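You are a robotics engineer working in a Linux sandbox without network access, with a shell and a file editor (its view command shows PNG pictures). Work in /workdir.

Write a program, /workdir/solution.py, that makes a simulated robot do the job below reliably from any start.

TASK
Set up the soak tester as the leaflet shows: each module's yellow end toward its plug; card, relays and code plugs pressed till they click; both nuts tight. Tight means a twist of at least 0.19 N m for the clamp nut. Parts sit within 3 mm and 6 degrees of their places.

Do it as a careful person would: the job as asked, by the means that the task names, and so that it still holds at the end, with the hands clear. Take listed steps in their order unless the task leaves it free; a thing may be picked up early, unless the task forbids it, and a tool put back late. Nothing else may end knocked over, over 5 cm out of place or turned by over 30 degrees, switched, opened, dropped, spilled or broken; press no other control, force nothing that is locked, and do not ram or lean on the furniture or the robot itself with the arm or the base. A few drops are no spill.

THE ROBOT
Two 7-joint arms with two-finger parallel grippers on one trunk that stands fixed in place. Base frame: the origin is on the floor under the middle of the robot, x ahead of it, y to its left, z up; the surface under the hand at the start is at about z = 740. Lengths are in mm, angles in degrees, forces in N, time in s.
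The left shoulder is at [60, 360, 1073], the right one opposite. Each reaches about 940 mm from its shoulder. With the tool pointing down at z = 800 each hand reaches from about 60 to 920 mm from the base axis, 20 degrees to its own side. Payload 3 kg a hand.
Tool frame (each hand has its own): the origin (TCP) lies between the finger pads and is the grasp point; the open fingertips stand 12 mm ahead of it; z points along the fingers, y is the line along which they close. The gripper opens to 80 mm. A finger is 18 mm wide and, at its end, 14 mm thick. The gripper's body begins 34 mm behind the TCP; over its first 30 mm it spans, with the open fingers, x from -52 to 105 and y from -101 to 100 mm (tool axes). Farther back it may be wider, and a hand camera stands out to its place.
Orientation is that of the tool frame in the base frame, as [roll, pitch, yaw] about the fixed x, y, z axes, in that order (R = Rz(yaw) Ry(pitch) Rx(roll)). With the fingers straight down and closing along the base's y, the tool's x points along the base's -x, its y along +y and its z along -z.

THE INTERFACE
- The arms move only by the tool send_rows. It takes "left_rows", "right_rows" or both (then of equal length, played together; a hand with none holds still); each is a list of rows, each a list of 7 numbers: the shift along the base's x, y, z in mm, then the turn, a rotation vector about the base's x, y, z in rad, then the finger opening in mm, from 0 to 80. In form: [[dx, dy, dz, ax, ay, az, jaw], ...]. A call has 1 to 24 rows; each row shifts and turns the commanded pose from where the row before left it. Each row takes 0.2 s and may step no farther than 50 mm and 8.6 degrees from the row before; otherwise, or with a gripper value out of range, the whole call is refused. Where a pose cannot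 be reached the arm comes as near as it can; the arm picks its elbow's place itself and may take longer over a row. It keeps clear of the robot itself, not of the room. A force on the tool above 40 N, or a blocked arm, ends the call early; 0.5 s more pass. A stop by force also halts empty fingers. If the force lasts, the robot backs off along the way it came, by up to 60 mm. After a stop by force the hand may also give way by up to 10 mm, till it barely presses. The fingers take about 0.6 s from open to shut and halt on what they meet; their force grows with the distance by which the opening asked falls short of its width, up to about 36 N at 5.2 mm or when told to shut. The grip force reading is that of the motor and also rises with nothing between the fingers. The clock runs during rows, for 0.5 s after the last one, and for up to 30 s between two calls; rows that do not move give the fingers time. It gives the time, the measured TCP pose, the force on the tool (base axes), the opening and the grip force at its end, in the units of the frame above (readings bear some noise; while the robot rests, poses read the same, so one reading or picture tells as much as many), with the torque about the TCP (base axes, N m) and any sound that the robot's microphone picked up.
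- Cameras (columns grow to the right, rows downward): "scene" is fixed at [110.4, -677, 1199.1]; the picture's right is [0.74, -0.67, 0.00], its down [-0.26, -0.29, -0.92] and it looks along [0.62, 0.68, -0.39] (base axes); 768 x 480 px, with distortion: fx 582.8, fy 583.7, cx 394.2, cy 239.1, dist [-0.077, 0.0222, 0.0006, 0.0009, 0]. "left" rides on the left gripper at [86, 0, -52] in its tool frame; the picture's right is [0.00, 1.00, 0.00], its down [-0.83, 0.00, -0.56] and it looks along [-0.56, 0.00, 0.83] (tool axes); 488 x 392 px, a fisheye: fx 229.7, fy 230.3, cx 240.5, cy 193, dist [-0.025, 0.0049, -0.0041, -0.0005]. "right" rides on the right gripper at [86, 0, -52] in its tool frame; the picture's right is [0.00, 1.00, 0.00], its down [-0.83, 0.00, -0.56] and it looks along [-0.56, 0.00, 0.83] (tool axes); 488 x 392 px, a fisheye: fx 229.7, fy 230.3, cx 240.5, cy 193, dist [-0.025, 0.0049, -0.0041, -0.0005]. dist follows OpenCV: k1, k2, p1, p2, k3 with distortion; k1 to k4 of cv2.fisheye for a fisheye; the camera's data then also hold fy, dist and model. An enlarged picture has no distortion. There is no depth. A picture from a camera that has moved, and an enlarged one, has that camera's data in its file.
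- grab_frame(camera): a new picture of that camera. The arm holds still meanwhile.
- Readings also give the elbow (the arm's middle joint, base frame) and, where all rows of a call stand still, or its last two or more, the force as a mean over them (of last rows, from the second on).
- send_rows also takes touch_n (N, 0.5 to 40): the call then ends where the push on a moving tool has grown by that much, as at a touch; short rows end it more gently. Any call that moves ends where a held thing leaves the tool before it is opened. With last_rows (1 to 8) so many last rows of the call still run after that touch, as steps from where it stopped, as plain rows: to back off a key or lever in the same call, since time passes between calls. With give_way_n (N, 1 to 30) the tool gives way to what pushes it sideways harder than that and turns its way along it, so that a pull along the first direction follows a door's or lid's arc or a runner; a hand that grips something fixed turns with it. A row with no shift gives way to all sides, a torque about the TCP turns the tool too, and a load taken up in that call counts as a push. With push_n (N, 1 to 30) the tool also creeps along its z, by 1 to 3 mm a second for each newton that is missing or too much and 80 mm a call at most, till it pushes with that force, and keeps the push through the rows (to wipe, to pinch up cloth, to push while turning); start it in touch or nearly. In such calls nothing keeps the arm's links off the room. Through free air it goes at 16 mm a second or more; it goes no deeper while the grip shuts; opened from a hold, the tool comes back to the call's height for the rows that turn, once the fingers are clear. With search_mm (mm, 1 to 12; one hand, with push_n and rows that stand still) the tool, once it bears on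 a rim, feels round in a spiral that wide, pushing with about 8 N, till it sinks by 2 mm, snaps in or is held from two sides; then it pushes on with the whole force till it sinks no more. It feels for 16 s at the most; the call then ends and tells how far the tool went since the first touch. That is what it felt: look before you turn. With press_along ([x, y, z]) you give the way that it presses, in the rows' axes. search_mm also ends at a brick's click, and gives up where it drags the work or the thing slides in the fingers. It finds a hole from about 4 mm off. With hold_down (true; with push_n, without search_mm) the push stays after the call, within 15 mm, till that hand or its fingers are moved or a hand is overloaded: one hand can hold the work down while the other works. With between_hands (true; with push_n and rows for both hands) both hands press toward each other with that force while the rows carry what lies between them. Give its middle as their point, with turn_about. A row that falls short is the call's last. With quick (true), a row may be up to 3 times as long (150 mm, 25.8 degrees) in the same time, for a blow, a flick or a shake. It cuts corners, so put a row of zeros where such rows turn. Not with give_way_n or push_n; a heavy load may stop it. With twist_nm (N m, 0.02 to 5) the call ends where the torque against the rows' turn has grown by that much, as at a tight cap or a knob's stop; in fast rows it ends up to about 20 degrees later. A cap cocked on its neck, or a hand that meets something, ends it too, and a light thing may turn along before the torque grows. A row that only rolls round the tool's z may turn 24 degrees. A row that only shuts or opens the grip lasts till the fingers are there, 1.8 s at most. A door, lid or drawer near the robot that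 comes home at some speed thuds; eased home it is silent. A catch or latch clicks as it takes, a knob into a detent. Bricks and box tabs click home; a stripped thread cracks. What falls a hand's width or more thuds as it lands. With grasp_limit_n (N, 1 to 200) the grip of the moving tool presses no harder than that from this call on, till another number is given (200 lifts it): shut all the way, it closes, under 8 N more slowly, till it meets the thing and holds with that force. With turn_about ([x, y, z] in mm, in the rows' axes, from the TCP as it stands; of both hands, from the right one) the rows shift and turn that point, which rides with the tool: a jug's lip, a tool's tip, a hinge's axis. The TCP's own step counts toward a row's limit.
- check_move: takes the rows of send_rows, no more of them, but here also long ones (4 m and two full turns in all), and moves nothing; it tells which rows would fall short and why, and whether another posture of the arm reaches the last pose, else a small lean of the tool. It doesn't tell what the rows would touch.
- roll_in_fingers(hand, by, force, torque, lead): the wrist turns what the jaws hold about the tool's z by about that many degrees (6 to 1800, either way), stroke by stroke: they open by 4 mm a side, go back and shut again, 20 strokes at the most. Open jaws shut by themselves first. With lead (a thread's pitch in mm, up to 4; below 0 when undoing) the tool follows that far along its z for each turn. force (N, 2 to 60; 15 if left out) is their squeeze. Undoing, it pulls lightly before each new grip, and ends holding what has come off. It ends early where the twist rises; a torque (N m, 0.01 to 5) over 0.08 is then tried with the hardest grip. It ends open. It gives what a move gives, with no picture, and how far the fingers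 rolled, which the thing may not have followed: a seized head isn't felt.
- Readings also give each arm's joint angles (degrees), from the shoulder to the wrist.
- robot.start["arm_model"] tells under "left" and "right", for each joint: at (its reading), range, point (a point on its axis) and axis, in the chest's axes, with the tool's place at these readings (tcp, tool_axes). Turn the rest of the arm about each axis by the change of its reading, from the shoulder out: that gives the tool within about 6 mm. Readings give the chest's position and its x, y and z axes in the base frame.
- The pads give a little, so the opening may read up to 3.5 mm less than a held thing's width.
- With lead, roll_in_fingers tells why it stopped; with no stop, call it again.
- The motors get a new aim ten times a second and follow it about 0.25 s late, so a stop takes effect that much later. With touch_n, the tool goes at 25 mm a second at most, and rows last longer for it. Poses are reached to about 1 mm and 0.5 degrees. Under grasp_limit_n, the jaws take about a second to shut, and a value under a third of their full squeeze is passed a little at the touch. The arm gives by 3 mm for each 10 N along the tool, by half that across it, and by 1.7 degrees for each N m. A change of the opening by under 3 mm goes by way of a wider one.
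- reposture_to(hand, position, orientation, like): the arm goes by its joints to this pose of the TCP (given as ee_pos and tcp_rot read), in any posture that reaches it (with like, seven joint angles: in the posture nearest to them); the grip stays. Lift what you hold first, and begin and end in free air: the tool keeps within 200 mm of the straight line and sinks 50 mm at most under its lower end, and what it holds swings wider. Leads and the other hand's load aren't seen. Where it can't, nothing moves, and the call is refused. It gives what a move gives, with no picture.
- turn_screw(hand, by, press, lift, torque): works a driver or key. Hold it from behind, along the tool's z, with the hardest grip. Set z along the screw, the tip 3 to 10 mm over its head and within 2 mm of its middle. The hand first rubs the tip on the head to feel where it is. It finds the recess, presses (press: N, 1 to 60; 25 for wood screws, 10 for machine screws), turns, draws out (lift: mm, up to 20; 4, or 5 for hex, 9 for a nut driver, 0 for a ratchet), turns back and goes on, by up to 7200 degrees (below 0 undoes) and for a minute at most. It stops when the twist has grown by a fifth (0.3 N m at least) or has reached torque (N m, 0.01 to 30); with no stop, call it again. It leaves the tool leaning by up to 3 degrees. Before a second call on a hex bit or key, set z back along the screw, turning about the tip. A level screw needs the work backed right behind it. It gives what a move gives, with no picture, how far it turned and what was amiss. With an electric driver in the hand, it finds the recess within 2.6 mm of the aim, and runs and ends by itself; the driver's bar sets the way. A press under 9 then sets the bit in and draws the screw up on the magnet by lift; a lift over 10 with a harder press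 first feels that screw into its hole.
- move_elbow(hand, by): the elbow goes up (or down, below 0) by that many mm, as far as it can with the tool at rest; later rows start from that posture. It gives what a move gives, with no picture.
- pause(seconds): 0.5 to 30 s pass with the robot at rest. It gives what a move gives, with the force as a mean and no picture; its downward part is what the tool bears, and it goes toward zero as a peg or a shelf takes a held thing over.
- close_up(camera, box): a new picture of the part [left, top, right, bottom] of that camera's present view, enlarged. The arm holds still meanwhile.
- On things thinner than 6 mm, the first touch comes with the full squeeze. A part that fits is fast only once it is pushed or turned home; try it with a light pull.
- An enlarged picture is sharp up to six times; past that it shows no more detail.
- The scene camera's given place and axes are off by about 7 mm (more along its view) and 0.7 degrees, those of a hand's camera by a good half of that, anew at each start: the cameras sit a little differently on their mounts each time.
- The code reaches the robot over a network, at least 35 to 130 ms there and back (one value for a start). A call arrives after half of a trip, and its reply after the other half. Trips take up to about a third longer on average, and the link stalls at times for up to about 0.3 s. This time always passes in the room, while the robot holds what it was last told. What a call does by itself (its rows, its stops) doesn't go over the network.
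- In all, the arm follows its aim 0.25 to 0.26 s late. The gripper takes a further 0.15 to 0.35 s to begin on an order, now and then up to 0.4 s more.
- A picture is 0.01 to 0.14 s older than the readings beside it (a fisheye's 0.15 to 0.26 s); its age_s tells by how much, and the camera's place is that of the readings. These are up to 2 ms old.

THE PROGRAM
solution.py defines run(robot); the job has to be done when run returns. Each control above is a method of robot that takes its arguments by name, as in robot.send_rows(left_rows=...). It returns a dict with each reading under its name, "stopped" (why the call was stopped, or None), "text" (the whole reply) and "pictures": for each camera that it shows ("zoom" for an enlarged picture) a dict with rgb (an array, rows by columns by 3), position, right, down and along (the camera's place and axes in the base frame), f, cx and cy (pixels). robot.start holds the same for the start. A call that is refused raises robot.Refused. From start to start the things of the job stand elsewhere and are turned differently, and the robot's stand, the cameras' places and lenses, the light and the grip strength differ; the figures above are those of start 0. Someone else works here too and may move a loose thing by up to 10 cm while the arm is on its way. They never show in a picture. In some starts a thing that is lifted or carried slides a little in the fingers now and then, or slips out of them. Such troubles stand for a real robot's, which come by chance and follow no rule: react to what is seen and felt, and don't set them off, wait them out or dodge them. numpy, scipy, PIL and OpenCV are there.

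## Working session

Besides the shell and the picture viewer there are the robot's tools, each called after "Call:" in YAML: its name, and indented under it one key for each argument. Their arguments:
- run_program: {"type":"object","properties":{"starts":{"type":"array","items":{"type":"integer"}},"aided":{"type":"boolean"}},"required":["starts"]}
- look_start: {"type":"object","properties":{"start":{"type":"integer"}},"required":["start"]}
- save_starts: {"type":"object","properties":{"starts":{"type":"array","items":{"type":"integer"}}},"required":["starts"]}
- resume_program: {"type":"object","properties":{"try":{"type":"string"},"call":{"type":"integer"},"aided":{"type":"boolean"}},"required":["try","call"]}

Start 0 reads:
time: 0.0
left_ee_pos: [549.6, 189.9, 1099.9]
left_tcp_rot: [180.0, 0.0, -180.0]
left_wrist_force: [-1.0, -1.0, -0.5]
left_wrist_torque: [-0.01, -0.04, 0.0]
left_width: 79.8
left_grasp_force: 0.0
left_joint angles: [14.3, -6.3, 4.7, 121.5, 0.6, 64.8, 18.7]
left_elbow: [103.6, 340.8, 1394.1]
right_ee_pos: [600.2, -330.7, 1056.9]
right_tcp_rot: [180.0, 0.0, -180.0]
right_wrist_force: [-0.3, -0.4, 0.4]
right_wrist_torque: [-0.02, 0.01, -0.01]
right_width: 80.0
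right_grasp_force: 0.0
right_joint angles: [1.8, -0.3, 1.3, 121.1, 0.0, 59.2, 3.1]
right_elbow: [139.5, -357.0, 1387.2]
chest position: [-0.1, 0.0, 1073.0]
chest axes: [[1.0, -0.0004, 0.0], [0.0004, 1.0, 0.0], [0.0, 0.0, 1.0]]
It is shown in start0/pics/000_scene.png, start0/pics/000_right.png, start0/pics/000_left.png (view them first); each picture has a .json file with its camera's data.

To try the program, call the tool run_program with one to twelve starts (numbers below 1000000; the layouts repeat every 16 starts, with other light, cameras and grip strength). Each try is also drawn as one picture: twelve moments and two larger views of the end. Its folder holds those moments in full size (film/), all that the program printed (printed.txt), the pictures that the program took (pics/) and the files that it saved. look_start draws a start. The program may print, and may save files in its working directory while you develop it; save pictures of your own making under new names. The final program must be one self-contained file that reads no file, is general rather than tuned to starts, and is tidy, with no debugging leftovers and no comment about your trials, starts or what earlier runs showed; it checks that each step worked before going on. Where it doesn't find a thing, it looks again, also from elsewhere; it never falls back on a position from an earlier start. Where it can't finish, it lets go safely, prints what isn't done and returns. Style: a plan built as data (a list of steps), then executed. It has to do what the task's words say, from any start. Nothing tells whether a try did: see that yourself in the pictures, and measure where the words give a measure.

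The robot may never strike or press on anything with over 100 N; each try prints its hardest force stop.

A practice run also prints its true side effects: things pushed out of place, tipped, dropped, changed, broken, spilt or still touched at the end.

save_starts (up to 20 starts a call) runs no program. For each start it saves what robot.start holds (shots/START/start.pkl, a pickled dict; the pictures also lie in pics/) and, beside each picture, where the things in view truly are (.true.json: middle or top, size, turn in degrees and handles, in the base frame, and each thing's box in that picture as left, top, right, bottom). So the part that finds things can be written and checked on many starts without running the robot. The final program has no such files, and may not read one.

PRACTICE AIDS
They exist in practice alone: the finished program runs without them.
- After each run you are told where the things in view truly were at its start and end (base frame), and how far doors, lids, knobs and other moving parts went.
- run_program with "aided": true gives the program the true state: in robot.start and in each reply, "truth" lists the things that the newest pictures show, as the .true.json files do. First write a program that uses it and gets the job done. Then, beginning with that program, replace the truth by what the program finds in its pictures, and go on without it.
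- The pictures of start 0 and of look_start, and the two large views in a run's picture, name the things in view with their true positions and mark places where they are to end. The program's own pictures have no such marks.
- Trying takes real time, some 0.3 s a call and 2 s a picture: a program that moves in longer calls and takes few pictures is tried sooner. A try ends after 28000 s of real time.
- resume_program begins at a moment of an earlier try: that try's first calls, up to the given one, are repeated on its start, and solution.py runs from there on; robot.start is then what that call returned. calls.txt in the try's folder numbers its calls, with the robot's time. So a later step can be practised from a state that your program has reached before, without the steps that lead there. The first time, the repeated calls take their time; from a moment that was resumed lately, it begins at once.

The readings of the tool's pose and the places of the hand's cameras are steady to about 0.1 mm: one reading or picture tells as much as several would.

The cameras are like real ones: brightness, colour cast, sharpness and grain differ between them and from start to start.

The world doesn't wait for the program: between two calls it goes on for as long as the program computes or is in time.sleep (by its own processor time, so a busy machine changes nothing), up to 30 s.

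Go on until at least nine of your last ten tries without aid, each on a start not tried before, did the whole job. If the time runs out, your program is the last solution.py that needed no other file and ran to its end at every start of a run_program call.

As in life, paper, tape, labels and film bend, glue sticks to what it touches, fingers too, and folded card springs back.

```bash
cd /workdir; ls -laR . | head -50; cat start0/pics/*.json; nproc; free -g; python3 -c "import sys, numpy, scipy, cv2; print(sys.version, numpy.__version__, scipy.__version__, cv2.__version__)"
```

```text
.:
total 16
drwxr-xr-x  4 agent agent 4096 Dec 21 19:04 .
drwxr-xr-x 22 root  root  4096 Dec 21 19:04 ..
drwxr-xr-x  2 agent agent 4096 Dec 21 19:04 pics
drwxr-xr-x  3 agent agent 4096 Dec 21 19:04 start0

./pics:
total 8
drwxr-xr-x 2 agent agent 4096 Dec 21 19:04 .
drwxr-xr-x 4 agent agent 4096 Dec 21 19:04 ..

./start0:
total 12
drwxr-xr-x 3 agent agent 4096 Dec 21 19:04 .
drwxr-xr-x 4 agent agent 4096 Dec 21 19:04 ..
drwxr-xr-x 2 agent agent 4096 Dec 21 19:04 pics

./start0/pics:
total 964
drwxr-xr-x 2 agent agent   4096 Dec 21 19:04 .
drwxr-xr-x 3 agent agent   4096 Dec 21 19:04 ..
-rw-r--r-- 1 agent agent    267 Jan  1  1970 000_left.json
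-rw-r--r-- 1 agent agent 255138 Jan  1  1970 000_left.png
-rw-r--r-- 1 agent agent    272 Jan  1  1970 000_right.json
-rw-r--r-- 1 agent agent 246842 Jan  1  1970 000_right.png
-rw-r--r-- 1 agent agent    273 Jan  1  1970 000_scene.json
-rw-r--r-- 1 agent agent 455078 Jan  1  1970 000_scene.png
{"position": [463.4, 190.0, 1151.2], "right": [0.0016, 1.0, 0.0], "down": [0.8267, -0.0014, 0.5627], "along": [0.5627, -0.0009, -0.8267], "f": 229.7, "cx": 240.5, "cy": 193.0, "fy": 230.3, "dist": [-0.025, 0.0049, -0.0041, -0.0005], "model": "fisheye", "age_s": 0.21}{"position": [513.3, -331.3, 1108.7], "right": [0.0015, 1.0, -0.0001], "down": [0.8268, -0.0011, 0.5625], "along": [0.5625, -0.0009, -0.8268], "f": 229.7, "cx": 240.5, "cy": 193.0, "fy": 230.3, "dist": [-0.025, 0.0049, -0.0041, -0.0005], "model": "fisheye", "age_s": 0.22}{"position": [110.4, -677.0, 1199.1], "right": [0.7394, -0.6733, 0.0], "down": [-0.2646, -0.2906, -0.9195], "along": [0.6191, 0.6799, -0.393], "f": 582.8, "cx": 394.2, "cy": 239.1, "fy": 583.7, "dist": [-0.077, 0.0222, 0.0006, 0.0009, 0], "model": "radial", "age_s": 0.074}2
               total        used        free      shared  buff/cache   available
Mem:               3           0           3           0           0           3
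Swap:              0           0           0
3.13.15 (main, Aug  5 2026, 12:25:43) [GCC 15.3.0] 2.3.5 1.16.1 4.12.0
```

View /workdir/start0/pics/000_scene.png

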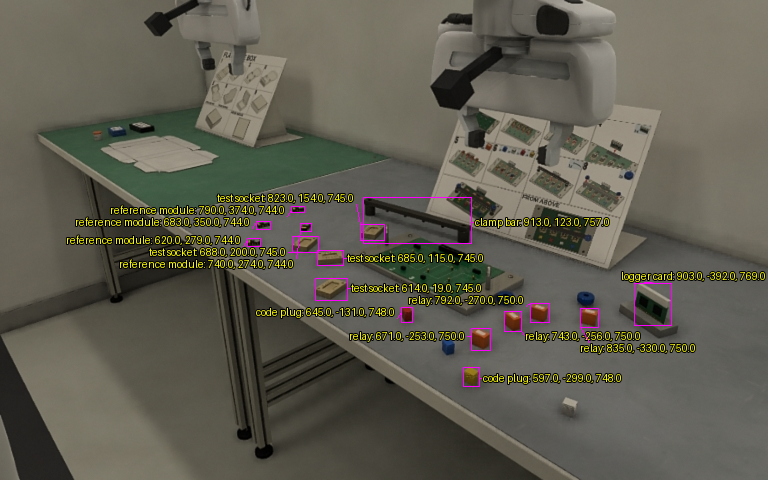

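View /workdir/start0/pics/000_right.png

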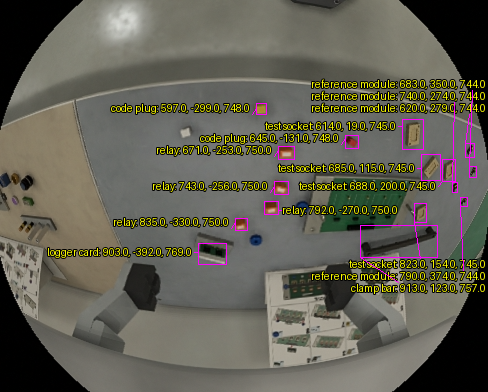

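View /workdir/start0/pics/000_left.png

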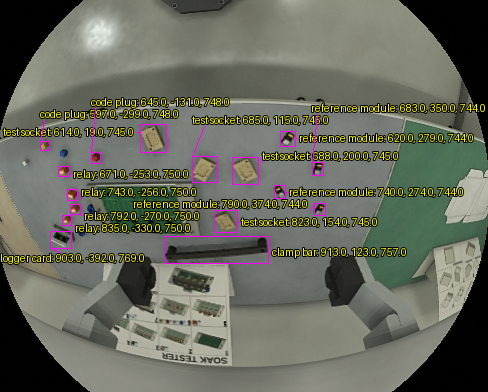

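Call:
save_starts:
  starts: [0,1,2,3,4,5,6,7,8,9,10,11,12,13,14,15]

```text
shots/0: start.pkl, pics/000_scene.true.json, pics/000_right.true.json, pics/000_left.true.json
shots/1: start.pkl, pics/000_scene.true.json, pics/000_right.true.json, pics/000_left.true.json
shots/2: start.pkl, pics/000_scene.true.json, pics/000_right.true.json, pics/000_left.true.json
shots/3: start.pkl, pics/000_scene.true.json, pics/000_right.true.json, pics/000_left.true.json
shots/4: start.pkl, pics/000_scene.true.json, pics/000_right.true.json, pics/000_left.true.json
shots/5: start.pkl, pics/000_scene.true.json, pics/000_right.true.json, pics/000_left.true.json
shots/6: start.pkl, pics/000_scene.true.json, pics/000_right.true.json, pics/000_left.true.json
shots/7: start.pkl, pics/000_scene.true.json, pics/000_right.true.json, pics/000_left.true.json
shots/8: start.pkl, pics/000_scene.true.json, pics/000_right.true.json, pics/000_left.true.json
shots/9: start.pkl, pics/000_scene.true.json, pics/000_right.true.json, pics/000_left.true.json
shots/10: start.pkl, pics/000_scene.true.json, pics/000_right.true.json, pics/000_left.true.json
shots/11: start.pkl, pics/000_scene.true.json, pics/000_right.true.json, pics/000_left.true.json
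shots/12: start.pkl, pics/000_scene.true.json, pics/000_right.true.json, pics/000_left.true.json
shots/13: start.pkl, pics/000_scene.true.json, pics/000_right.true.json, pics/000_left.true.json
shots/14: start.pkl, pics/000_scene.true.json, pics/000_right.true.json, pics/000_left.true.json
shots/15: start.pkl, pics/000_scene.true.json, pics/000_right.true.json, pics/000_left.true.json
```

```bash
cd /workdir; ls -R shots | head -30; cat shots/0/pics/*scene*.true.json
```

```text
shots:
0
1
10
11
12
13
14
15
2
3
4
5
6
7
8
9

shots/0:
pics
start.pkl

shots/0/pics:
000_left.json
000_left.png
000_left.true.json
000_right.json
000_right.png
000_right.true.json
000_scene.json
{"time_s": 0.0, "things": [{"name": "test socket", "centre": [614.0, 19.0, 745.0], "size": [32.0, 46.0, 11.0], "yaw": -75.0, "tilt": 0, "foot_top_z": [740.0, 751.0], "box": [315, 278, 347, 300]}, {"name": "test socket", "centre": [685.0, 115.0, 745.0], "size": [32.0, 46.0, 11.0], "yaw": -122.0, "tilt": 0, "foot_top_z": [740.0, 751.0], "box": [317, 250, 343, 265]}, {"name": "test socket", "centre": [823.0, 154.0, 745.0], "size": [32.0, 46.0, 11.0], "yaw": -64.0, "tilt": 0, "foot_top_z": [740.0, 751.0], "box": [360, 224, 384, 240]}, {"name": "test socket", "centre": [688.0, 200.0, 745.0], "size": [32.0, 46.0, 11.0], "yaw": -62.0, "tilt": 0, "foot_top_z": [740.0, 751.0], "box": [292, 236, 318, 252]}, {"name": "reference module", "centre": [620.0, 279.0, 744.0], "size": [15.0, 26.0, 9.0], "yaw": -121.0, "tilt": 0, "foot_top_z": [740.0, 749.0], "box": [247, 238, 260, 246]}, {"name": "reference module", "centre": [790.0, 374.0, 744.0], "size": [15.0, 26.0, 9.0], "yaw": -111.0, "tilt": 0, "foot_top_z": [740.0, 749.0], "box": [291, 206, 304, 212]}, {"name": "reference module", "centre": [740.0, 274.0, 744.0], "size":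 [15.0, 26.0, 9.0], "yaw": -57.0, "tilt": 0, "foot_top_z": [740.0, 749.0], "box": [300, 223, 311, 231]}, {"name": "reference module", "centre": [683.0, 350.0, 744.0], "size": [15.0, 26.0, 9.0], "yaw": -99.0, "tilt": 0, "foot_top_z": [740.0, 749.0], "box": [256, 221, 270, 229]}, {"name": "clamp bar", "centre": [913.0, 123.0, 757.0], "size": [268.0, 24.0, 34.0], "yaw": -82.0, "tilt": 0, "foot_top_z": [740.0, 774.0], "box": [363, 197, 471, 243]}, {"name": "logger card", "centre": [903.0, -392.0, 769.0], "size": [60.0, 7.0, 46.0], "yaw": -111.0, "tilt": 3, "foot_top_z": [746.0, 792.0], "box": [634, 283, 671, 325]}, {"name": "relay", "centre": [743.0, -256.0, 750.0], "size": [22.0, 14.0, 20.0], "yaw": -107.0, "tilt": 0, "foot_top_z": [740.0, 760.0], "box": [504, 311, 521, 331]}, {"name": "relay", "centre": [792.0, -270.0, 750.0], "size": [22.0, 14.0, 20.0], "yaw": -82.0, "tilt": 0, "foot_top_z": [740.0, 760.0], "box": [530, 303, 549, 322]}, {"name": "relay", "centre": [671.0, -253.0, 750.0], "size": [22.0, 14.0, 20.0], "yaw": -86.0, "tilt": 0, "foot_top_z": [740.0, 760.0], "box": [471, 328, 490, 350]}, {"name": "relay", "centre": [835.0, -330.0, 750.0], "size": [22.0, 14.0, 20.0], "yaw": -73.0, "tilt": 0, "foot_top_z": [740.0, 760.0], "box": [580, 308, 598, 327]}, {"name": "code plug", "centre": [597.0, -299.0, 748.0], "size": [15.0, 12.0, 17.0], "yaw": -85.0, "tilt": 0, "foot_top_z": [740.0, 757.0], "box": [463, 367, 479, 386]}, {"name": "code plug", "centre": [645.0, -131.0, 748.0], "size": [15.0, 12.0, 17.0], "yaw": -115.0, "tilt": 0, "foot_top_z": [740.0, 757.0], "box": [401, 307, 412, 322]}]}
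```

```bash
cd /workdir; cat > t.py <<'E'
import pickle, json
d=pickle.load(open('shots/0/start.pkl','rb'))
for k,v in d.items():
    if k=='pictures':
        for c,p in v.items(): print(c,{a:(b if a!='rgb' else b.shape) for a,b in p.items()})
    else: print(k, repr(v)[:3000])
for c in ['right','left']:
    for t in json.load(open(f'shots/0/pics/000_{c}.true.json'))['things']: print(c,t)
E
python3 t.py
python3 -c "
from PIL import Image
ims=[Image.open(f'shots/{i}/pics/000_scene.png') for i in range(16)]
for k in range(2):
    W=Image.new('RGB',(768*2,480*4))
    for i in range(8): W.paste(ims[k*8+i],((i%2)*768,(i//2)*480))
    W.save(f'pics/m{k}.png')
"
```

```text
stopped None
text 'time: 0.0\nleft_ee_pos: [549.6, 189.9, 1099.9]\nleft_tcp_rot: [180.0, 0.0, -180.0]\nleft_wrist_force: [-1.0, -1.0, -0.5]\nleft_wrist_torque: [-0.01, -0.04, 0.0]\nleft_width: 79.8\nleft_grasp_force: 0.0\nleft_joint angles: [14.3, -6.3, 4.7, 121.5, 0.6, 64.8, 18.7]\nleft_elbow: [103.6, 340.8, 1394.1]\nright_ee_pos: [600.2, -330.7, 1056.9]\nright_tcp_rot: [180.0, 0.0, -180.0]\nright_wrist_force: [-0.3, -0.4, 0.4]\nright_wrist_torque: [-0.02, 0.01, -0.01]\nright_width: 80.0\nright_grasp_force: 0.0\nright_joint angles: [1.8, -0.3, 1.3, 121.1, 0.0, 59.2, 3.1]\nright_elbow: [139.5, -357.0, 1387.2]\nchest position: [-0.1, 0.0, 1073.0]\nchest axes: [[1.0, -0.0004, 0.0], [0.0004, 1.0, 0.0], [0.0, 0.0, 1.0]]'
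time 0.0
left_ee_pos [549.6, 189.9, 1099.9]
left_tcp_rot [180.0, 0.0, -180.0]
left_wrist_force [-1.0, -1.0, -0.5]
left_wrist_torque [-0.01, -0.04, 0.0]
left_width 79.8
left_grasp_force 0.0
left_joint angles [14.3, -6.3, 4.7, 121.5, 0.6, 64.8, 18.7]
left_elbow [103.6, 340.8, 1394.1]
right_ee_pos [600.2, -330.7, 1056.9]
right_tcp_rot [180.0, 0.0, -180.0]
right_wrist_force [-0.3, -0.4, 0.4]
right_wrist_torque [-0.02, 0.01, -0.01]
right_width 80.0
right_grasp_force 0.0
right_joint angles [1.8, -0.3, 1.3, 121.1, 0.0, 59.2, 3.1]
right_elbow [139.5, -357.0, 1387.2]
chest position [-0.1, 0.0, 1073.0]
chest axes [[1.0, -0.0004, 0.0], [0.0004, 1.0, 0.0], [0.0, 0.0, 1.0]]
scene {'position': array([ 110.4, -677. , 1199.1]), 'right': array([ 0.7394, -0.6733,  0.    ]), 'down': array([-0.2646, -0.2906, -0.9195]), 'along': array([ 0.6191,  0.6799, -0.393 ]), 'f': 582.8, 'cx': 394.2, 'cy': 239.1, 'fy': 583.7, 'dist': array([-0.077 ,  0.0222,  0.0006,  0.0009,  0.    ]), 'model': 'radial', 'age_s': 0.074, 'rgb': (480, 768, 3)}
right {'position': array([ 513.3, -331.3, 1108.7]), 'right': array([ 1.5e-03,  1.0e+00, -1.0e-04]), 'down': array([ 0.8268, -0.0011,  0.5625]), 'along': array([ 0.5625, -0.0009, -0.8268]), 'f': 229.7, 'cx': 240.5, 'cy': 193.0, 'fy': 230.3, 'dist': array([-0.025 ,  0.0049, -0.0041, -0.0005]), 'model': 'fisheye', 'age_s': 0.22, 'rgb': (392, 488, 3)}
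left {'position': array([ 463.4,  190. , 1151.2]), 'right': array([0.0016, 1.    , 0.    ]), 'down': array([ 0.8267, -0.0014,  0.5627]), 'along': array([ 0.5627, -0.0009, -0.8267]), 'f': 229.7, 'cx': 240.5, 'cy': 193.0, 'fy': 230.3, 'dist': array([-0.025 ,  0.0049, -0.0041, -0.0005]), 'model': 'fisheye', 'age_s': 0.21, 'rgb': (392, 488, 3)}
arm_model {'left': {'at': [14.29, -6.28, 4.69, 121.5, 0.56, 64.76, 18.69], 'range': [[-164.0, 164.0], [-99.0, 99.0], [-164.0, 164.0], [6.0, 174.0], [-164.0, 164.0], [-33.0, 179.0], [-209.0, 119.0]], 'point': [[60.0, 360.0, 0.0], [60.0, 360.0, 0.0], [26.5, 368.5, 314.1], [104.0, 341.8, 323.1], [466.1, 218.4, 234.0], [466.1, 218.4, 234.0], [549.4, 190.1, 127.0]], 'axis': [[0.0, 0.0, -1.0], [0.2469, 0.969, 0.0], [0.1061, -0.027, -0.994], [0.3247, 0.9458, 0.0089], [-0.8568, 0.2902, 0.4263], [0.3208, 0.9472, 0.0], [-0.0001, 0.0, 1.0]], 'slides': [False, False, False, False, False, False, False], 'tcp': [549.4, 190.1, 27.0], 'tool_axes': [[-1.0, 0.0003, -0.0001], [0.0003, 1.0, 0.0], [0.0001, 0.0, -1.0]]}, 'right': {'at': [1.77, -0.3, 1.34, 121.05, 0.01, 59.24, 3.12], 'range': [[-164.0, 164.0], [-99.0, 99.0], [-164.0, 164.0], [6.0, 174.0], [-164.0, 164.0], [-33.0, 179.0], [-209.0, 119.0]], 'point': [[60.0, -360.0, 0.0], [60.0, -360.0, 0.0], [58.4, -360.1, 316.0], [140.7, -355.6, 316.4], [512.4, -335.4, 191.0], [512.4, -335.4, 191.0], [600.2, -330.6, 84.0]], 'axis': [[0.0, 0.0, 1.0], [-0.0309, 0.9995, 0.0], [-0.0052, -0.0002, 1.0], [-0.0542, 0.9985, -0.0001], [0.8581, 0.0465, -0.5114], [-0.0542, 0.9985, 0.0], [0.0, 0.0, -1.0]], 'slides': [False, False, False, False, False, False, False], 'tcp': [600.2, -330.6, -16.0], 'tool_axes': [[-1.0, 0.0002, 0.0], [0.0002, 1.0, 0.0], [0.0, 0.0, -1.0]]}}
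right {'name': 'test socket', 'centre': [614.0, 19.0, 745.0], 'size': [32.0, 46.0, 11.0], 'yaw': -75.0, 'tilt': 0, 'foot_top_z': [740.0, 751.0], 'box': [402, 119, 423, 149]}
right {'name': 'test socket', 'centre': [685.0, 115.0, 745.0], 'size': [32.0, 46.0, 11.0], 'yaw': -122.0, 'tilt': 0, 'foot_top_z': [740.0, 751.0], 'box': [421, 154, 440, 180]}
right {'name': 'test socket', 'centre': [823.0, 154.0, 745.0], 'size': [32.0, 46.0, 11.0], 'yaw': -64.0, 'tilt': 0, 'foot_top_z': [740.0, 751.0], 'box': [414, 203, 426, 222]}
right {'name': 'test socket', 'centre': [688.0, 200.0, 745.0], 'size': [32.0, 46.0, 11.0], 'yaw': -62.0, 'tilt': 0, 'foot_top_z': [740.0, 751.0], 'box': [442, 159, 455, 181]}
right {'name': 'reference module', 'centre': [620.0, 279.0, 744.0], 'size': [15.0, 26.0, 9.0], 'yaw': -121.0, 'tilt': 0, 'foot_top_z': [740.0, 749.0], 'box': [465, 143, 474, 157]}
right {'name': 'reference module', 'centre': [790.0, 374.0, 744.0], 'size': [15.0, 26.0, 9.0], 'yaw': -111.0, 'tilt': 0, 'foot_top_z': [740.0, 749.0], 'box': [460, 197, 467, 206]}
right {'name': 'reference module', 'centre': [740.0, 274.0, 744.0], 'size': [15.0, 26.0, 9.0], 'yaw': -57.0, 'tilt': 0, 'foot_top_z': [740.0, 749.0], 'box': [452, 182, 457, 192]}
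right {'name': 'reference module', 'centre': [683.0, 350.0, 744.0], 'size': [15.0, 26.0, 9.0], 'yaw': -99.0, 'tilt': 0, 'foot_top_z': [740.0, 749.0], 'box': [469, 166, 476, 177]}
right {'name': 'clamp bar', 'centre': [913.0, 123.0, 757.0], 'size': [268.0, 24.0, 34.0], 'yaw': -82.0, 'tilt': 0, 'foot_top_z': [740.0, 774.0], 'box': [360, 225, 437, 257]}
right {'name': 'logger card', 'centre': [903.0, -392.0, 769.0], 'size': [60.0, 7.0, 46.0], 'yaw': -111.0, 'tilt': 3, 'foot_top_z': [746.0, 792.0], 'box': [198, 243, 226, 264]}
right {'name': 'relay', 'centre': [743.0, -256.0, 750.0], 'size': [22.0, 14.0, 20.0], 'yaw': -107.0, 'tilt': 0, 'foot_top_z': [740.0, 760.0], 'box': [274, 181, 288, 194]}
right {'name': 'relay', 'centre': [792.0, -270.0, 750.0], 'size': [22.0, 14.0, 20.0], 'yaw': -82.0, 'tilt': 0, 'foot_top_z': [740.0, 760.0], 'box': [264, 201, 278, 214]}
right {'name': 'relay', 'centre': [671.0, -253.0, 750.0], 'size': [22.0, 14.0, 20.0], 'yaw': -86.0, 'tilt': 0, 'foot_top_z': [740.0, 760.0], 'box': [278, 146, 294, 159]}
right {'name': 'relay', 'centre': [835.0, -330.0, 750.0], 'size': [22.0, 14.0, 20.0], 'yaw': -73.0, 'tilt': 0, 'foot_top_z': [740.0, 760.0], 'box': [235, 218, 247, 230]}
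right {'name': 'code plug', 'centre': [597.0, -299.0, 748.0], 'size': [15.0, 12.0, 17.0], 'yaw': -85.0, 'tilt': 0, 'foot_top_z': [740.0, 757.0], 'box': [256, 103, 266, 114]}
right {'name': 'code plug', 'centre': [645.0, -131.0, 748.0], 'size': [15.0, 12.0, 17.0], 'yaw': -115.0, 'tilt': 0, 'foot_top_z': [740.0, 757.0], 'box': [345, 135, 358, 148]}
left {'name': 'test socket', 'centre': [614.0, 19.0, 745.0], 'size': [32.0, 46.0, 11.0], 'yaw': -75.0, 'tilt': 0, 'foot_top_z': [740.0, 751.0], 'box': [140, 124, 166, 152]}
left {'name': 'test socket', 'centre': [685.0, 115.0, 745.0], 'size': [32.0, 46.0, 11.0], 'yaw': -122.0, 'tilt': 0, 'foot_top_z': [740.0, 751.0], 'box': [192, 156, 217, 182]}
left {'name': 'test socket', 'centre': [823.0, 154.0, 745.0], 'size': [32.0, 46.0, 11.0], 'yaw': -64.0, 'tilt': 0, 'foot_top_z': [740.0, 751.0], 'box': [214, 210, 237, 232]}
left {'name': 'test socket', 'centre': [688.0, 200.0, 745.0], 'size': [32.0, 46.0, 11.0], 'yaw': -62.0, 'tilt': 0, 'foot_top_z': [740.0, 751.0], 'box': [232, 157, 258, 184]}
left {'name': 'reference module', 'centre': [620.0, 279.0, 744.0], 'size': [15.0, 26.0, 9.0], 'yaw': -121.0, 'tilt': 0, 'foot_top_z': [740.0, 749.0], 'box': [280, 131, 295, 146]}
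left {'name': 'reference module', 'centre': [790.0, 374.0, 744.0], 'size': [15.0, 26.0, 9.0], 'yaw': -111.0, 'tilt': 0, 'foot_top_z': [740.0, 749.0], 'box': [314, 203, 325, 215]}
left {'name': 'reference module', 'centre': [740.0, 274.0, 744.0], 'size': [15.0, 26.0, 9.0], 'yaw': -57.0, 'tilt': 0, 'foot_top_z': [740.0, 749.0], 'box': [274, 185, 285, 198]}
left {'name': 'reference module', 'centre': [683.0, 350.0, 744.0], 'size': [15.0, 26.0, 9.0], 'yaw': -99.0, 'tilt': 0, 'foot_top_z': [740.0, 749.0], 'box': [312, 162, 323, 175]}
left {'name': 'clamp bar', 'centre': [913.0, 123.0, 757.0], 'size': [268.0, 24.0, 34.0], 'yaw': -82.0, 'tilt': 0, 'foot_top_z': [740.0, 774.0], 'box': [164, 236, 268, 263]}
left {'name': 'logger card', 'centre': [903.0, -392.0, 769.0], 'size': [60.0, 7.0, 46.0], 'yaw': -111.0, 'tilt': 3, 'foot_top_z': [746.0, 792.0], 'box': [50, 231, 71, 248]}
left {'name': 'relay', 'centre': [743.0, -256.0, 750.0], 'size': [22.0, 14.0, 20.0], 'yaw': -107.0, 'tilt': 0, 'foot_top_z': [740.0, 760.0], 'box': [67, 189, 77, 200]}
left {'name': 'relay', 'centre': [792.0, -270.0, 750.0], 'size': [22.0, 14.0, 20.0], 'yaw': -82.0, 'tilt': 0, 'foot_top_z': [740.0, 760.0], 'box': [70, 204, 80, 214]}
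left {'name': 'relay', 'centre': [671.0, -253.0, 750.0], 'size': [22.0, 14.0, 20.0], 'yaw': -86.0, 'tilt': 0, 'foot_top_z': [740.0, 760.0], 'box': [58, 166, 69, 176]}
left {'name': 'relay', 'centre': [835.0, -330.0, 750.0], 'size': [22.0, 14.0, 20.0], 'yaw': -73.0, 'tilt': 0, 'foot_top_z': [740.0, 760.0], 'box': [62, 215, 71, 225]}
left {'name': 'code plug', 'centre': [597.0, -299.0, 748.0], 'size': [15.0, 12.0, 17.0], 'yaw': -85.0, 'tilt': 0, 'foot_top_z': [740.0, 757.0], 'box': [40, 141, 49, 150]}
left {'name': 'code plug', 'centre': [645.0, -131.0, 748.0], 'size': [15.0, 12.0, 17.0], 'yaw': -115.0, 'tilt': 0, 'foot_top_z': [740.0, 757.0], 'box': [91, 152, 100, 163]}
```

View /workdir/pics/m0.png

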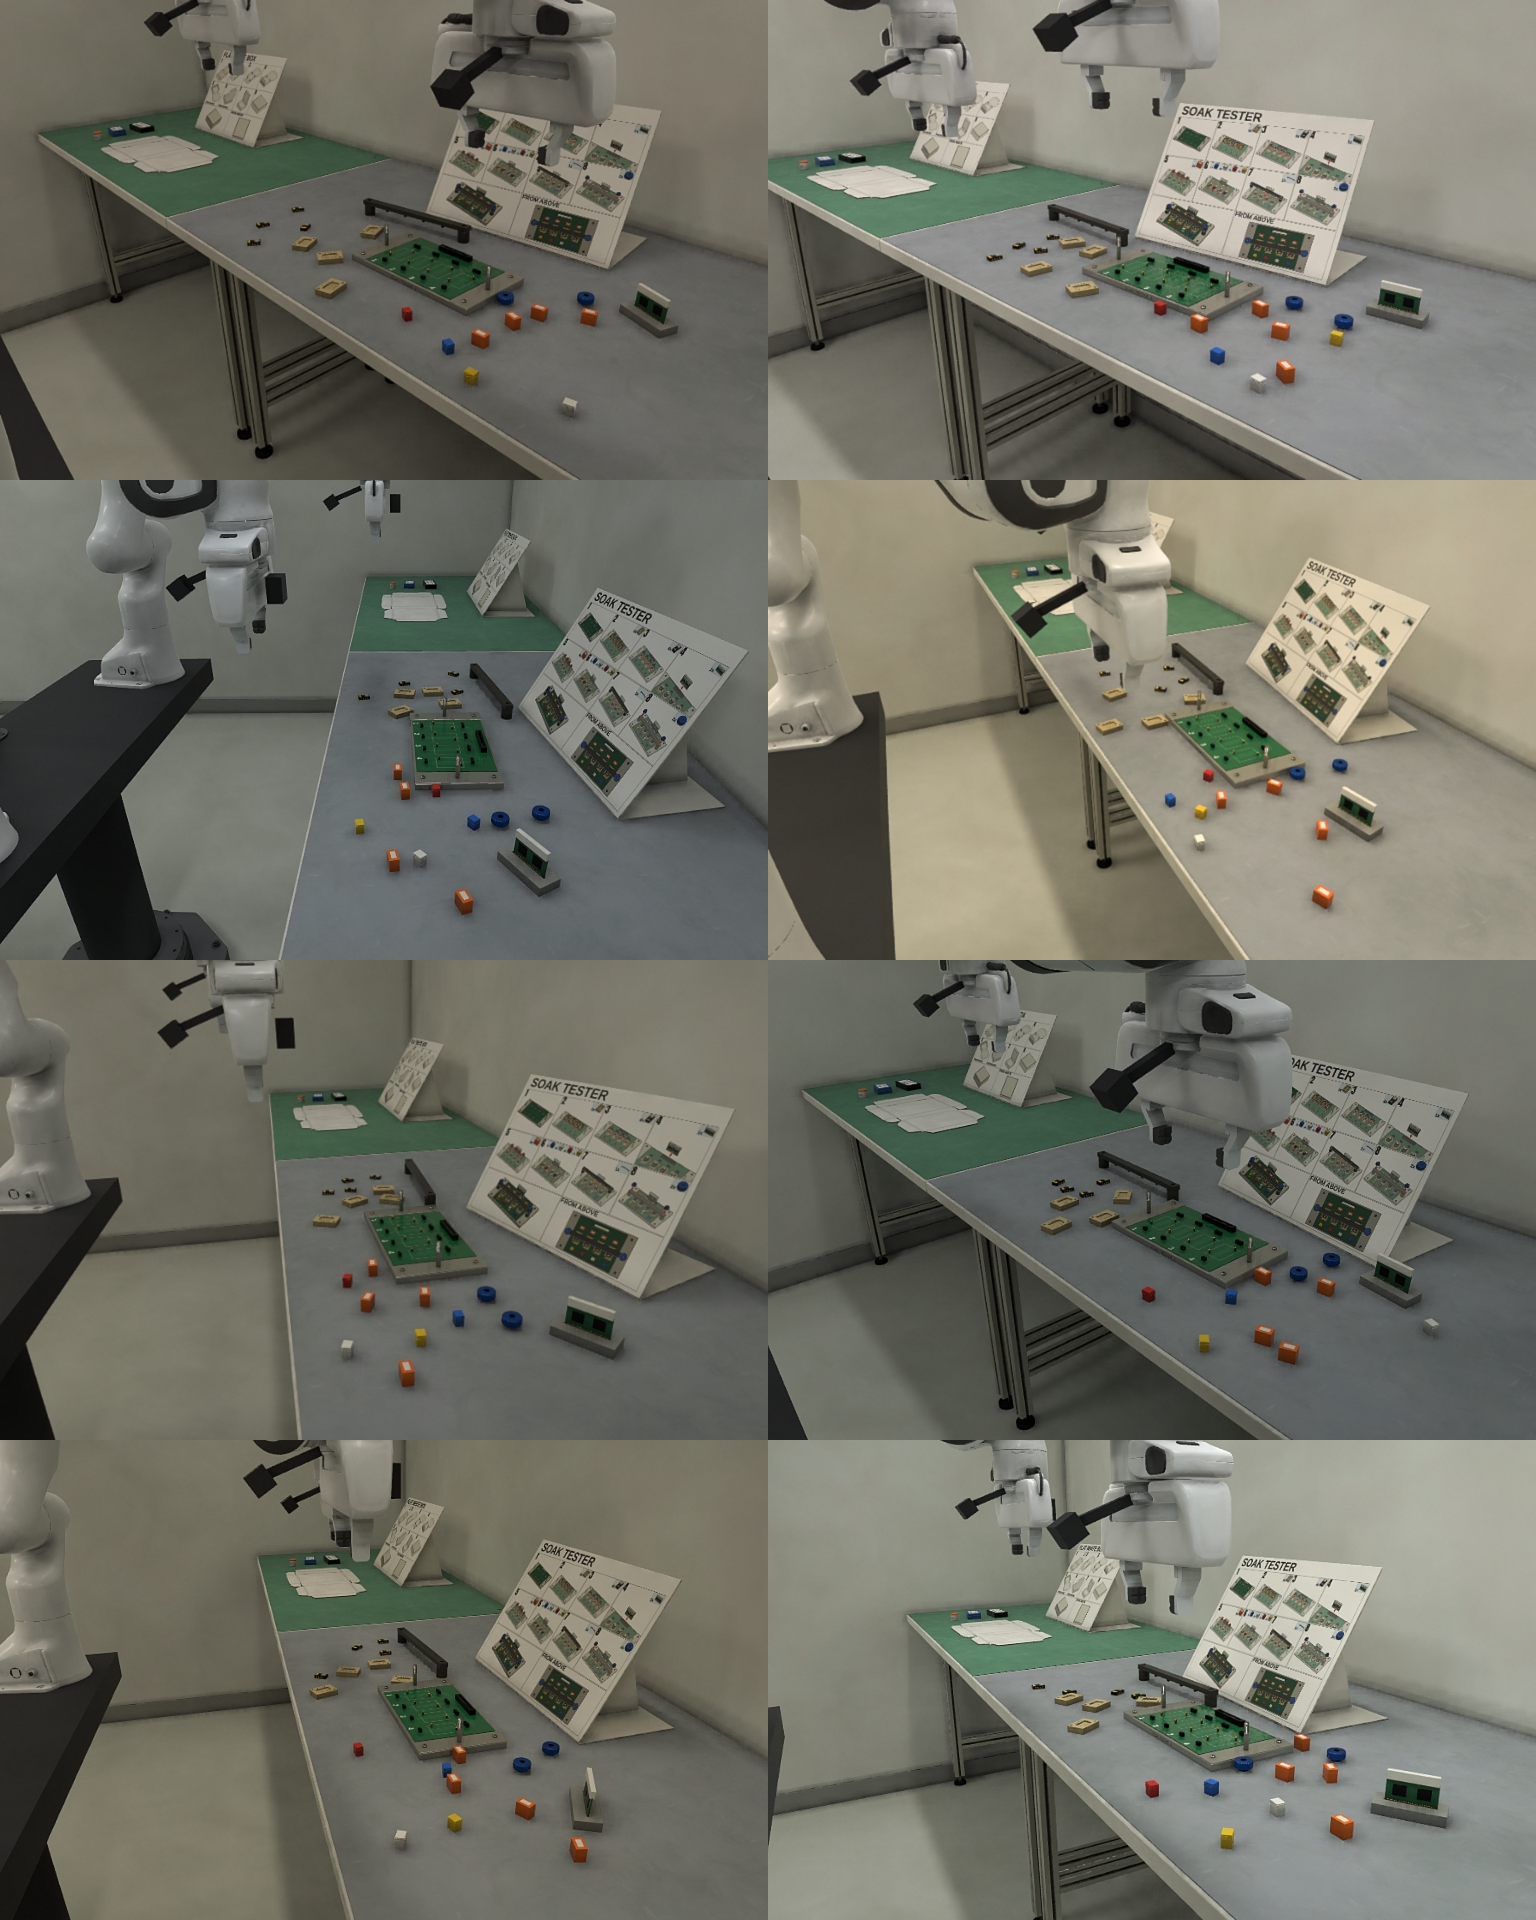

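```bash
cd /workdir; cat > lib0.py <<'E'
import numpy as np, cv2, pickle, json
from scipy.spatial.transform import Rotation as Rot

def rpy(r): return Rot.from_euler('xyz', r, degrees=True).as_matrix()
DOWN = np.diag([-1., 1., -1.])
def Rz(a): return Rot.from_euler('z', a, degrees=True).as_matrix()
def Ry(a): return Rot.from_euler('y', a, degrees=True).as_matrix()
def Rx(a): return Rot.from_euler('x', a, degrees=True).as_matrix()

class Arm:
    def __init__(s, robot, name):
        s.robot, s.name = robot, name
        s.p = np.array(robot.start[name+'_ee_pos'], float)
        s.R = rpy(robot.start[name+'_tcp_rot'])
        s.jaw = float(min(80, robot.start[name+'_width']))
        s.last = robot.start
    def rows(s, p, R=None, jaw=None, step=40, ang=7, still=0):
        R = s.R if R is None else R
        jaw = s.jaw if jaw is None else jaw
        d = np.array(p, float) - s.p
        rv = Rot.from_matrix(R @ s.R.T).as_rotvec()
        n = int(max(1, np.ceil(np.linalg.norm(d)/step), np.ceil(np.degrees(np.linalg.norm(rv))/ang)))
        return [[*map(float, d/n), *map(float, rv/n), float(jaw)] for _ in range(n)] + [[0,0,0,0,0,0,float(jaw)]]*still
    def go(s, p, R=None, jaw=None, step=40, ang=7, still=0, **kw):
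        rows = s.rows(p, R, jaw, step, ang, still)
        for i in range(0, len(rows), 24):
            r = s.robot.send_rows(**{s.name+'_rows': rows[i:i+24]}, **kw)
            s.last = r
            if r['stopped']: break
        if jaw is not None: s.jaw = jaw
        if r['stopped']:
            print('stopped', r['stopped'])
            s.p = np.array(r[s.name+'_ee_pos']); s.R = rpy(r[s.name+'_tcp_rot'])
        else:
            s.p = np.array(p, float); s.R = s.R if R is None else R
        return r
E
cat lib0.py > solution.py; cat >> solution.py <<'E'

def run(robot):
    R = Arm(robot, 'right'); L = Arm(robot, 'left')
    print(json.dumps(robot.start.get('truth'))[:300])
    r = L.go([549, 330, 1100])
    print(r['text']); print(r.keys(), r['pictures'].keys())
    r = R.go([800, -100, 1000], Ry(-25) @ DOWN, still=2)
    print(r['text'])
    r = robot.grab_frame(camera='right')
    print(r['text'])
    r = robot.close_up(camera='right', box=[120, 80, 380, 290])
    print(r['text']); print({k: (v if k!='rgb' else v.shape) for k, v in r['pictures']['zoom'].items()})
    r = R.go([790, -60, 900], Ry(20) @ DOWN, still=2)
    r = robot.grab_frame(camera='right')
    r = robot.close_up(camera='right', box=[120, 80, 380, 290])
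    print(r['text'])
E
```

```text
(no output)
```

Call:
run_program:
  starts: [0]
  aided: true

```text
start 0: the program ran to its end; ended at 6 s after 7 calls; force stops 0; side effects: none; picture: runs/002_start0/film.png
truly, at the start (base frame, mm): test socket middle [614.0, 19.0, 745.0], turned -75.0 degrees; test socket middle [685.0, 115.0, 745.0], turned -122.0 degrees; test socket middle [823.0, 154.0, 745.0], turned -64.0 degrees; test socket middle [688.0, 200.0, 745.0], turned -62.0 degrees; reference module middle [620.0, 279.0, 744.0], turned -121.0 degrees; reference module middle [790.0, 374.0, 744.0], turned -111.0 degrees; reference module middle [740.0, 274.0, 744.0], turned -57.0 degrees; reference module middle [683.0, 350.0, 744.0], turned -99.0 degrees; clamp bar middle [913.0, 123.0, 757.0], turned -82.0 degrees; logger card middle [903.0, -392.0, 769.0], turned -111.0 degrees; relay middle [743.0, -256.0, 750.0], turned -107.0 degrees; relay middle [792.0, -270.0, 750.0], turned -82.0 degrees; relay middle [671.0, -253.0, 750.0], turned -86.0 degrees; relay middle [835.0, -330.0, 750.0], turned -73.0 degrees; code plug middle [597.0, -299.0, 748.0], turned -85.0 degrees; code plug middle [645.0, -131.0, 748.0], turned -115.0 degrees
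truly, at the end (base frame, mm): test socket middle [614.0, 19.0, 745.0], turned -75.0 degrees; test socket middle [685.0, 115.0, 745.0], turned -122.0 degrees; test socket middle [823.0, 154.0, 745.0], turned -64.0 degrees; test socket middle [688.0, 200.0, 745.0], turned -62.0 degrees; reference module middle [620.0, 279.0, 744.0], turned -121.0 degrees; reference module middle [790.0, 374.0, 744.0], turned -111.0 degrees; reference module middle [740.0, 274.0, 744.0], turned -57.0 degrees; reference module middle [683.0, 350.0, 744.0], turned -99.0 degrees; clamp bar middle [913.0, 123.0, 757.0], turned -82.0 degrees; logger card middle [903.0, -392.0, 769.0], turned -111.0 degrees; relay middle [743.0, -256.0, 750.0], turned -107.0 degrees; relay middle [792.0, -270.0, 750.0], turned -82.0 degrees; relay middle [671.0, -253.0, 750.0], turned -86.0 degrees; relay middle [835.0, -330.0, 750.0], turned -73.0 degrees; code plug middle [597.0, -299.0, 748.0], turned -85.0 degrees; code plug middle [645.0, -131.0, 748.0], turned -115.0 degrees
5.0, 115.0, 745.0], "size": [32.0, 46.0, 11.0], "yaw": -122.0, "tilt": 0, "foot_top_z": [740.0, 751.0]}, {"name": "test so
time: 1.4
left_ee_pos: [548.9, 329.4, 1100.4]
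left_tcp_rot: [-179.8, 0.0, 179.9]
left_wrist_force: [0.6, -0.2, -0.6]
left_wrist_torque: [0.06, 0.02, 0.01]
left_width: 79.8
left_grasp_force: 0.1
left_joint angles: [7.5, -11.2, -3.7, 126.8, -0.6, 64.3, 4.0]
left_elbow: [81.5, 366.6, 1399.0]
right_ee_pos: [600.3, -330.7, 1056.8]
right_tcp_rot: [180.0, 0.0, -180.0]
right_wrist_force: [0.3, 0.4, 1.2]
right_wrist_torque: [0.0, -0.01, -0.03]
right_width: 80.0
right_grasp_force: 0.0
right_joint angles: [1.8, -0.3, 1.3, 121.1, 0.0, 59.2, 3.1]
right_elbow: [139.5, -357.0, 1387.2]
left joints allow a turn about the tool's z of: [220.0, -110.0]
chest position: [-0.0, -0.2, 1073.0]
chest axes: [[1.0, 0.0, -0.0001], [0.0, 1.0, 0.0002], [0.0001, -0.0002, 1.0]]
dict_keys(['stopped', 'text', 'time', 'left_ee_pos', 'left_tcp_rot', 'left_wrist_force', 'left_wrist_torque', 'left_width', 'left_grasp_force', 'left_joint angles', 'left_elbow', 'right_ee_pos', 'right_tcp_rot', 'right_wrist_force', 'right_wrist_torque', 'right_width', 'right_grasp_force', 'right_joint angles', 'right_elbow', "left joints allow a turn about the tool's z of", 'chest position', 'chest axes', 'truth', 'pictures']) dict_keys([])
time: 4.0
left_ee_pos: [549.1, 329.9, 1100.1]
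left_tcp_rot: [180.0, 0.0, 180.0]
left_wrist_force: [0.6, 0.5, -0.3]
left_mean force: [0.14, 0.02, 0.47]
left_wrist_torque: [0.01, -0.01, 0.02]
left_width: 79.8
left_grasp_force: 0.1
left_joint angles: [7.4, -11.2, -3.7, 126.8, -0.8, 64.3, 4.1]
left_elbow: [81.5, 366.6, 1399.0]
right_ee_pos: [800.0, -100.5, 999.7]
right_tcp_rot: [179.8, 24.8, 179.7]
right_wrist_force: [0.4, -0.2, 0.6]
right_mean force: [0.69, 0.36, 0.31]
right_wrist_torque: [0.02, 0.01, -0.02]
right_width: 80.0
right_grasp_force: 0.1
right_joint angles: [18.5, 35.5, 2.2, 85.4, -16.0, 36.6, 31.3]
right_elbow: [299.6, -278.4, 1282.0]
right joints allow a turn about the tool's z of: [120.0, -260.0]
chest position: [-0.1, 0.0, 1073.0]
chest axes: [[1.0, 0.0001, 0.0], [-0.0001, 1.0, 0.0], [0.0, 0.0, 1.0]]
taken
1.48 times; it has an f, cx and cy of its own
{'position': array([ 699.1, -100. , 1010. ]), 'right': array([0.0046, 1.    , 0.0029]), 'down': array([ 0.5144, -0.0049,  0.8576]), 'along': array([ 0.8576, -0.0025, -0.5144]), 'f': 339.0, 'cx': 220.3, 'cy': 262.1, 'age_s': 0.207, 'rgb': (488, 488, 3)}
1.48 times; it has an f, cx and cy of its own
```

```bash
cd /workdir; ls -R runs/002_start0; cat runs/002_start0/calls.txt; head -c 5000 runs/002_start0/printed.txt | head -3
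```

```text
runs/002_start0:
calls.txt
film
film.png
pics
printed.txt
solution.py

runs/002_start0/film:
00_0s.png
01_0s.png
02_0s.png
03_6s.png
04_6s.png
05_6s.png
06_6s.png
07_6s.png
08_6s.png
09_6s.png
10_6s.png
11_6s.png

runs/002_start0/pics:
000_left.json
000_left.png
000_right.json
000_right.png
000_scene.json
000_scene.png
003_right.json
003_right.png
004_zoom.json
004_zoom.png
007_right.json
007_right.png
008_zoom.json
008_zoom.png
1 1.4 s send_rows
2 4.0 s send_rows
3 4.1 s grab_frame
4 4.2 s close_up
5 6.1 s send_rows
6 6.2 s grab_frame
7 6.3 s close_up
[{"name": "test socket", "centre": [614.0, 19.0, 745.0], "size": [32.0, 46.0, 11.0], "yaw": -75.0, "tilt": 0, "foot_top_z": [740.0, 751.0]}, {"name": "test socket", "centre": [685.0, 115.0, 745.0], "size": [32.0, 46.0, 11.0], "yaw": -122.0, "tilt": 0, "foot_top_z": [740.0, 751.0]}, {"name": "test so
time: 1.4
left_ee_pos: [548.9, 329.4, 1100.4]
```

View /workdir/runs/002_start0/pics/003_right.png

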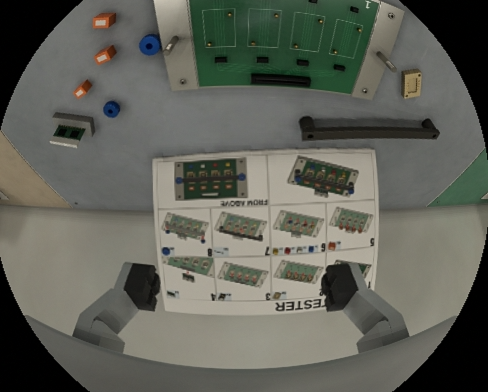

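View /workdir/runs/002_start0/pics/004_zoom.png

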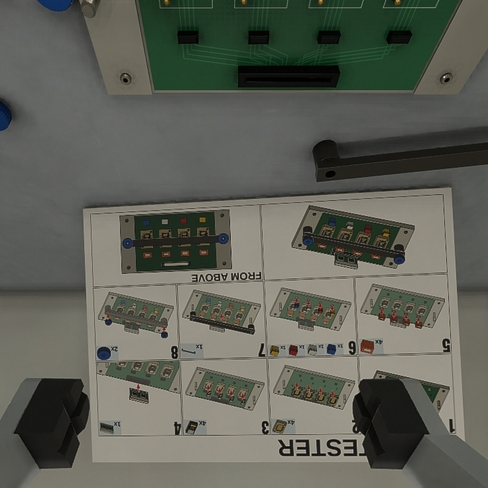

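View /workdir/runs/002_start0/pics/007_right.png

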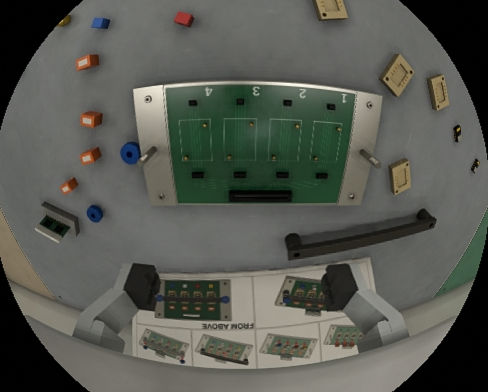

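View /workdir/runs/002_start0/pics/008_zoom.png

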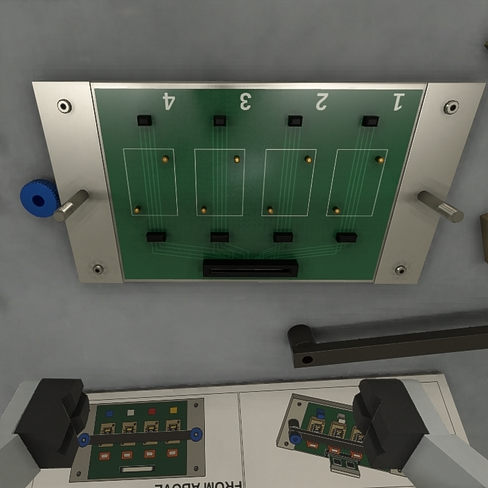

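```bash
cd /workdir; cat >> lib0.py <<'E'

def project(c, P):
    P = np.atleast_2d(np.asarray(P, float)) - np.asarray(c['position'])
    x, y, z = P @ np.asarray(c['right']), P @ np.asarray(c['down']), P @ np.asarray(c['along'])
    fy = c.get('fy', c['f'])
    if c.get('model') == 'fisheye':
        r = np.hypot(x, y); t = np.arctan2(r, z); k = c['dist']
        td = t*(1+k[0]*t**2+k[1]*t**4+k[2]*t**6+k[3]*t**8)
        s = td/np.maximum(r, 1e-9); u, v = x*s, y*s
    elif c.get('model') == 'radial':
        a, b = x/z, y/z; r2 = a*a+b*b; k = c['dist']
        g = 1+k[0]*r2+k[1]*r2**2+k[4]*r2**3
        u = a*g+2*k[2]*a*b+k[3]*(r2+2*a*a); v = b*g+k[2]*(r2+2*b*b)+2*k[3]*a*b
    else: u, v = x/z, y/z
    return np.stack([c['f']*u+c['cx'], fy*v+c['cy']], 1)
def zoom_at(robot, name, cam, P, half):
    u, v = project(cam, P)[0]
    return robot.close_up(camera=name, box=[int(u-half), int(v-half), int(u+half), int(v+half)])
E
cat lib0.py > solution.py; cat >> solution.py <<'E'

def run(robot):
    R = Arm(robot, 'right'); L = Arm(robot, 'left')
    r = L.go([549, 330, 1100])
    r = R.go([850, -80, 1000], Ry(-35) @ DOWN, still=2)
    r = robot.grab_frame(camera='right')
    for row in range(3):
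        for col in range(4):
            u = 150 + col*66; v = 115+row*60
            robot.close_up(camera='right', box=[u-45, v-45, u+45, v+45])
E
```

```text
(no output)
```

Call:
run_program:
  starts: [0]

```text
start 0: the program ran to its end; ended at 6 s after 15 calls; force stops 0; side effects: none; picture: runs/003_start0/film.png
truly, at the start (base frame, mm): test socket middle [614.0, 19.0, 745.0], turned -75.0 degrees; test socket middle [685.0, 115.0, 745.0], turned -122.0 degrees; test socket middle [823.0, 154.0, 745.0], turned -64.0 degrees; test socket middle [688.0, 200.0, 745.0], turned -62.0 degrees; reference module middle [620.0, 279.0, 744.0], turned -121.0 degrees; reference module middle [790.0, 374.0, 744.0], turned -111.0 degrees; reference module middle [740.0, 274.0, 744.0], turned -57.0 degrees; reference module middle [683.0, 350.0, 744.0], turned -99.0 degrees; clamp bar middle [913.0, 123.0, 757.0], turned -82.0 degrees; logger card middle [903.0, -392.0, 769.0], turned -111.0 degrees; relay middle [743.0, -256.0, 750.0], turned -107.0 degrees; relay middle [792.0, -270.0, 750.0], turned -82.0 degrees; relay middle [671.0, -253.0, 750.0], turned -86.0 degrees; relay middle [835.0, -330.0, 750.0], turned -73.0 degrees; code plug middle [597.0, -299.0, 748.0], turned -85.0 degrees; code plug middle [645.0, -131.0, 748.0], turned -115.0 degrees
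truly, at the end (base frame, mm): test socket middle [614.0, 19.0, 745.0], turned -75.0 degrees; test socket middle [685.0, 115.0, 745.0], turned -122.0 degrees; test socket middle [823.0, 154.0, 745.0], turned -64.0 degrees; test socket middle [688.0, 200.0, 745.0], turned -62.0 degrees; reference module middle [620.0, 279.0, 744.0], turned -121.0 degrees; reference module middle [790.0, 374.0, 744.0], turned -111.0 degrees; reference module middle [740.0, 274.0, 744.0], turned -57.0 degrees; reference module middle [683.0, 350.0, 744.0], turned -99.0 degrees; clamp bar middle [913.0, 123.0, 757.0], turned -82.0 degrees; logger card middle [903.0, -392.0, 769.0], turned -111.0 degrees; relay middle [743.0, -256.0, 750.0], turned -107.0 degrees; relay middle [792.0, -270.0, 750.0], turned -82.0 degrees; relay middle [671.0, -253.0, 750.0], turned -86.0 degrees; relay middle [835.0, -330.0, 750.0], turned -73.0 degrees; code plug middle [597.0, -299.0, 748.0], turned -85.0 degrees; code plug middle [645.0, -131.0, 748.0], turned -115.0 degrees
```

```bash
cd /workdir; cat > mont.py <<'E'
import sys, glob
from PIL import Image
# usage: mont.py out cols scale rot files...
out, cols, scale, rot = sys.argv[1], int(sys.argv[2]), float(sys.argv[3]), int(sys.argv[4])
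fs = sys.argv[5:]
ims = [Image.open(f).convert('RGB') for f in fs]
if rot: ims = [i.rotate(180) for i in ims]
ims = [i.resize((int(i.width*scale), int(i.height*scale)), Image.LANCZOS) for i in ims]
w = max(i.width for i in ims); h = max(i.height for i in ims)
W = Image.new('RGB', (w*cols, h*((len(ims)+cols-1)//cols)))
for k, i in enumerate(ims): W.paste(i, ((k % cols)*w, (k//cols)*h))
W.save(out)
E
python3 mont.py pics/a.png 4 1 1 $(ls -r runs/003_start0/pics/*zoom.png)
```

```text
(no output)
```

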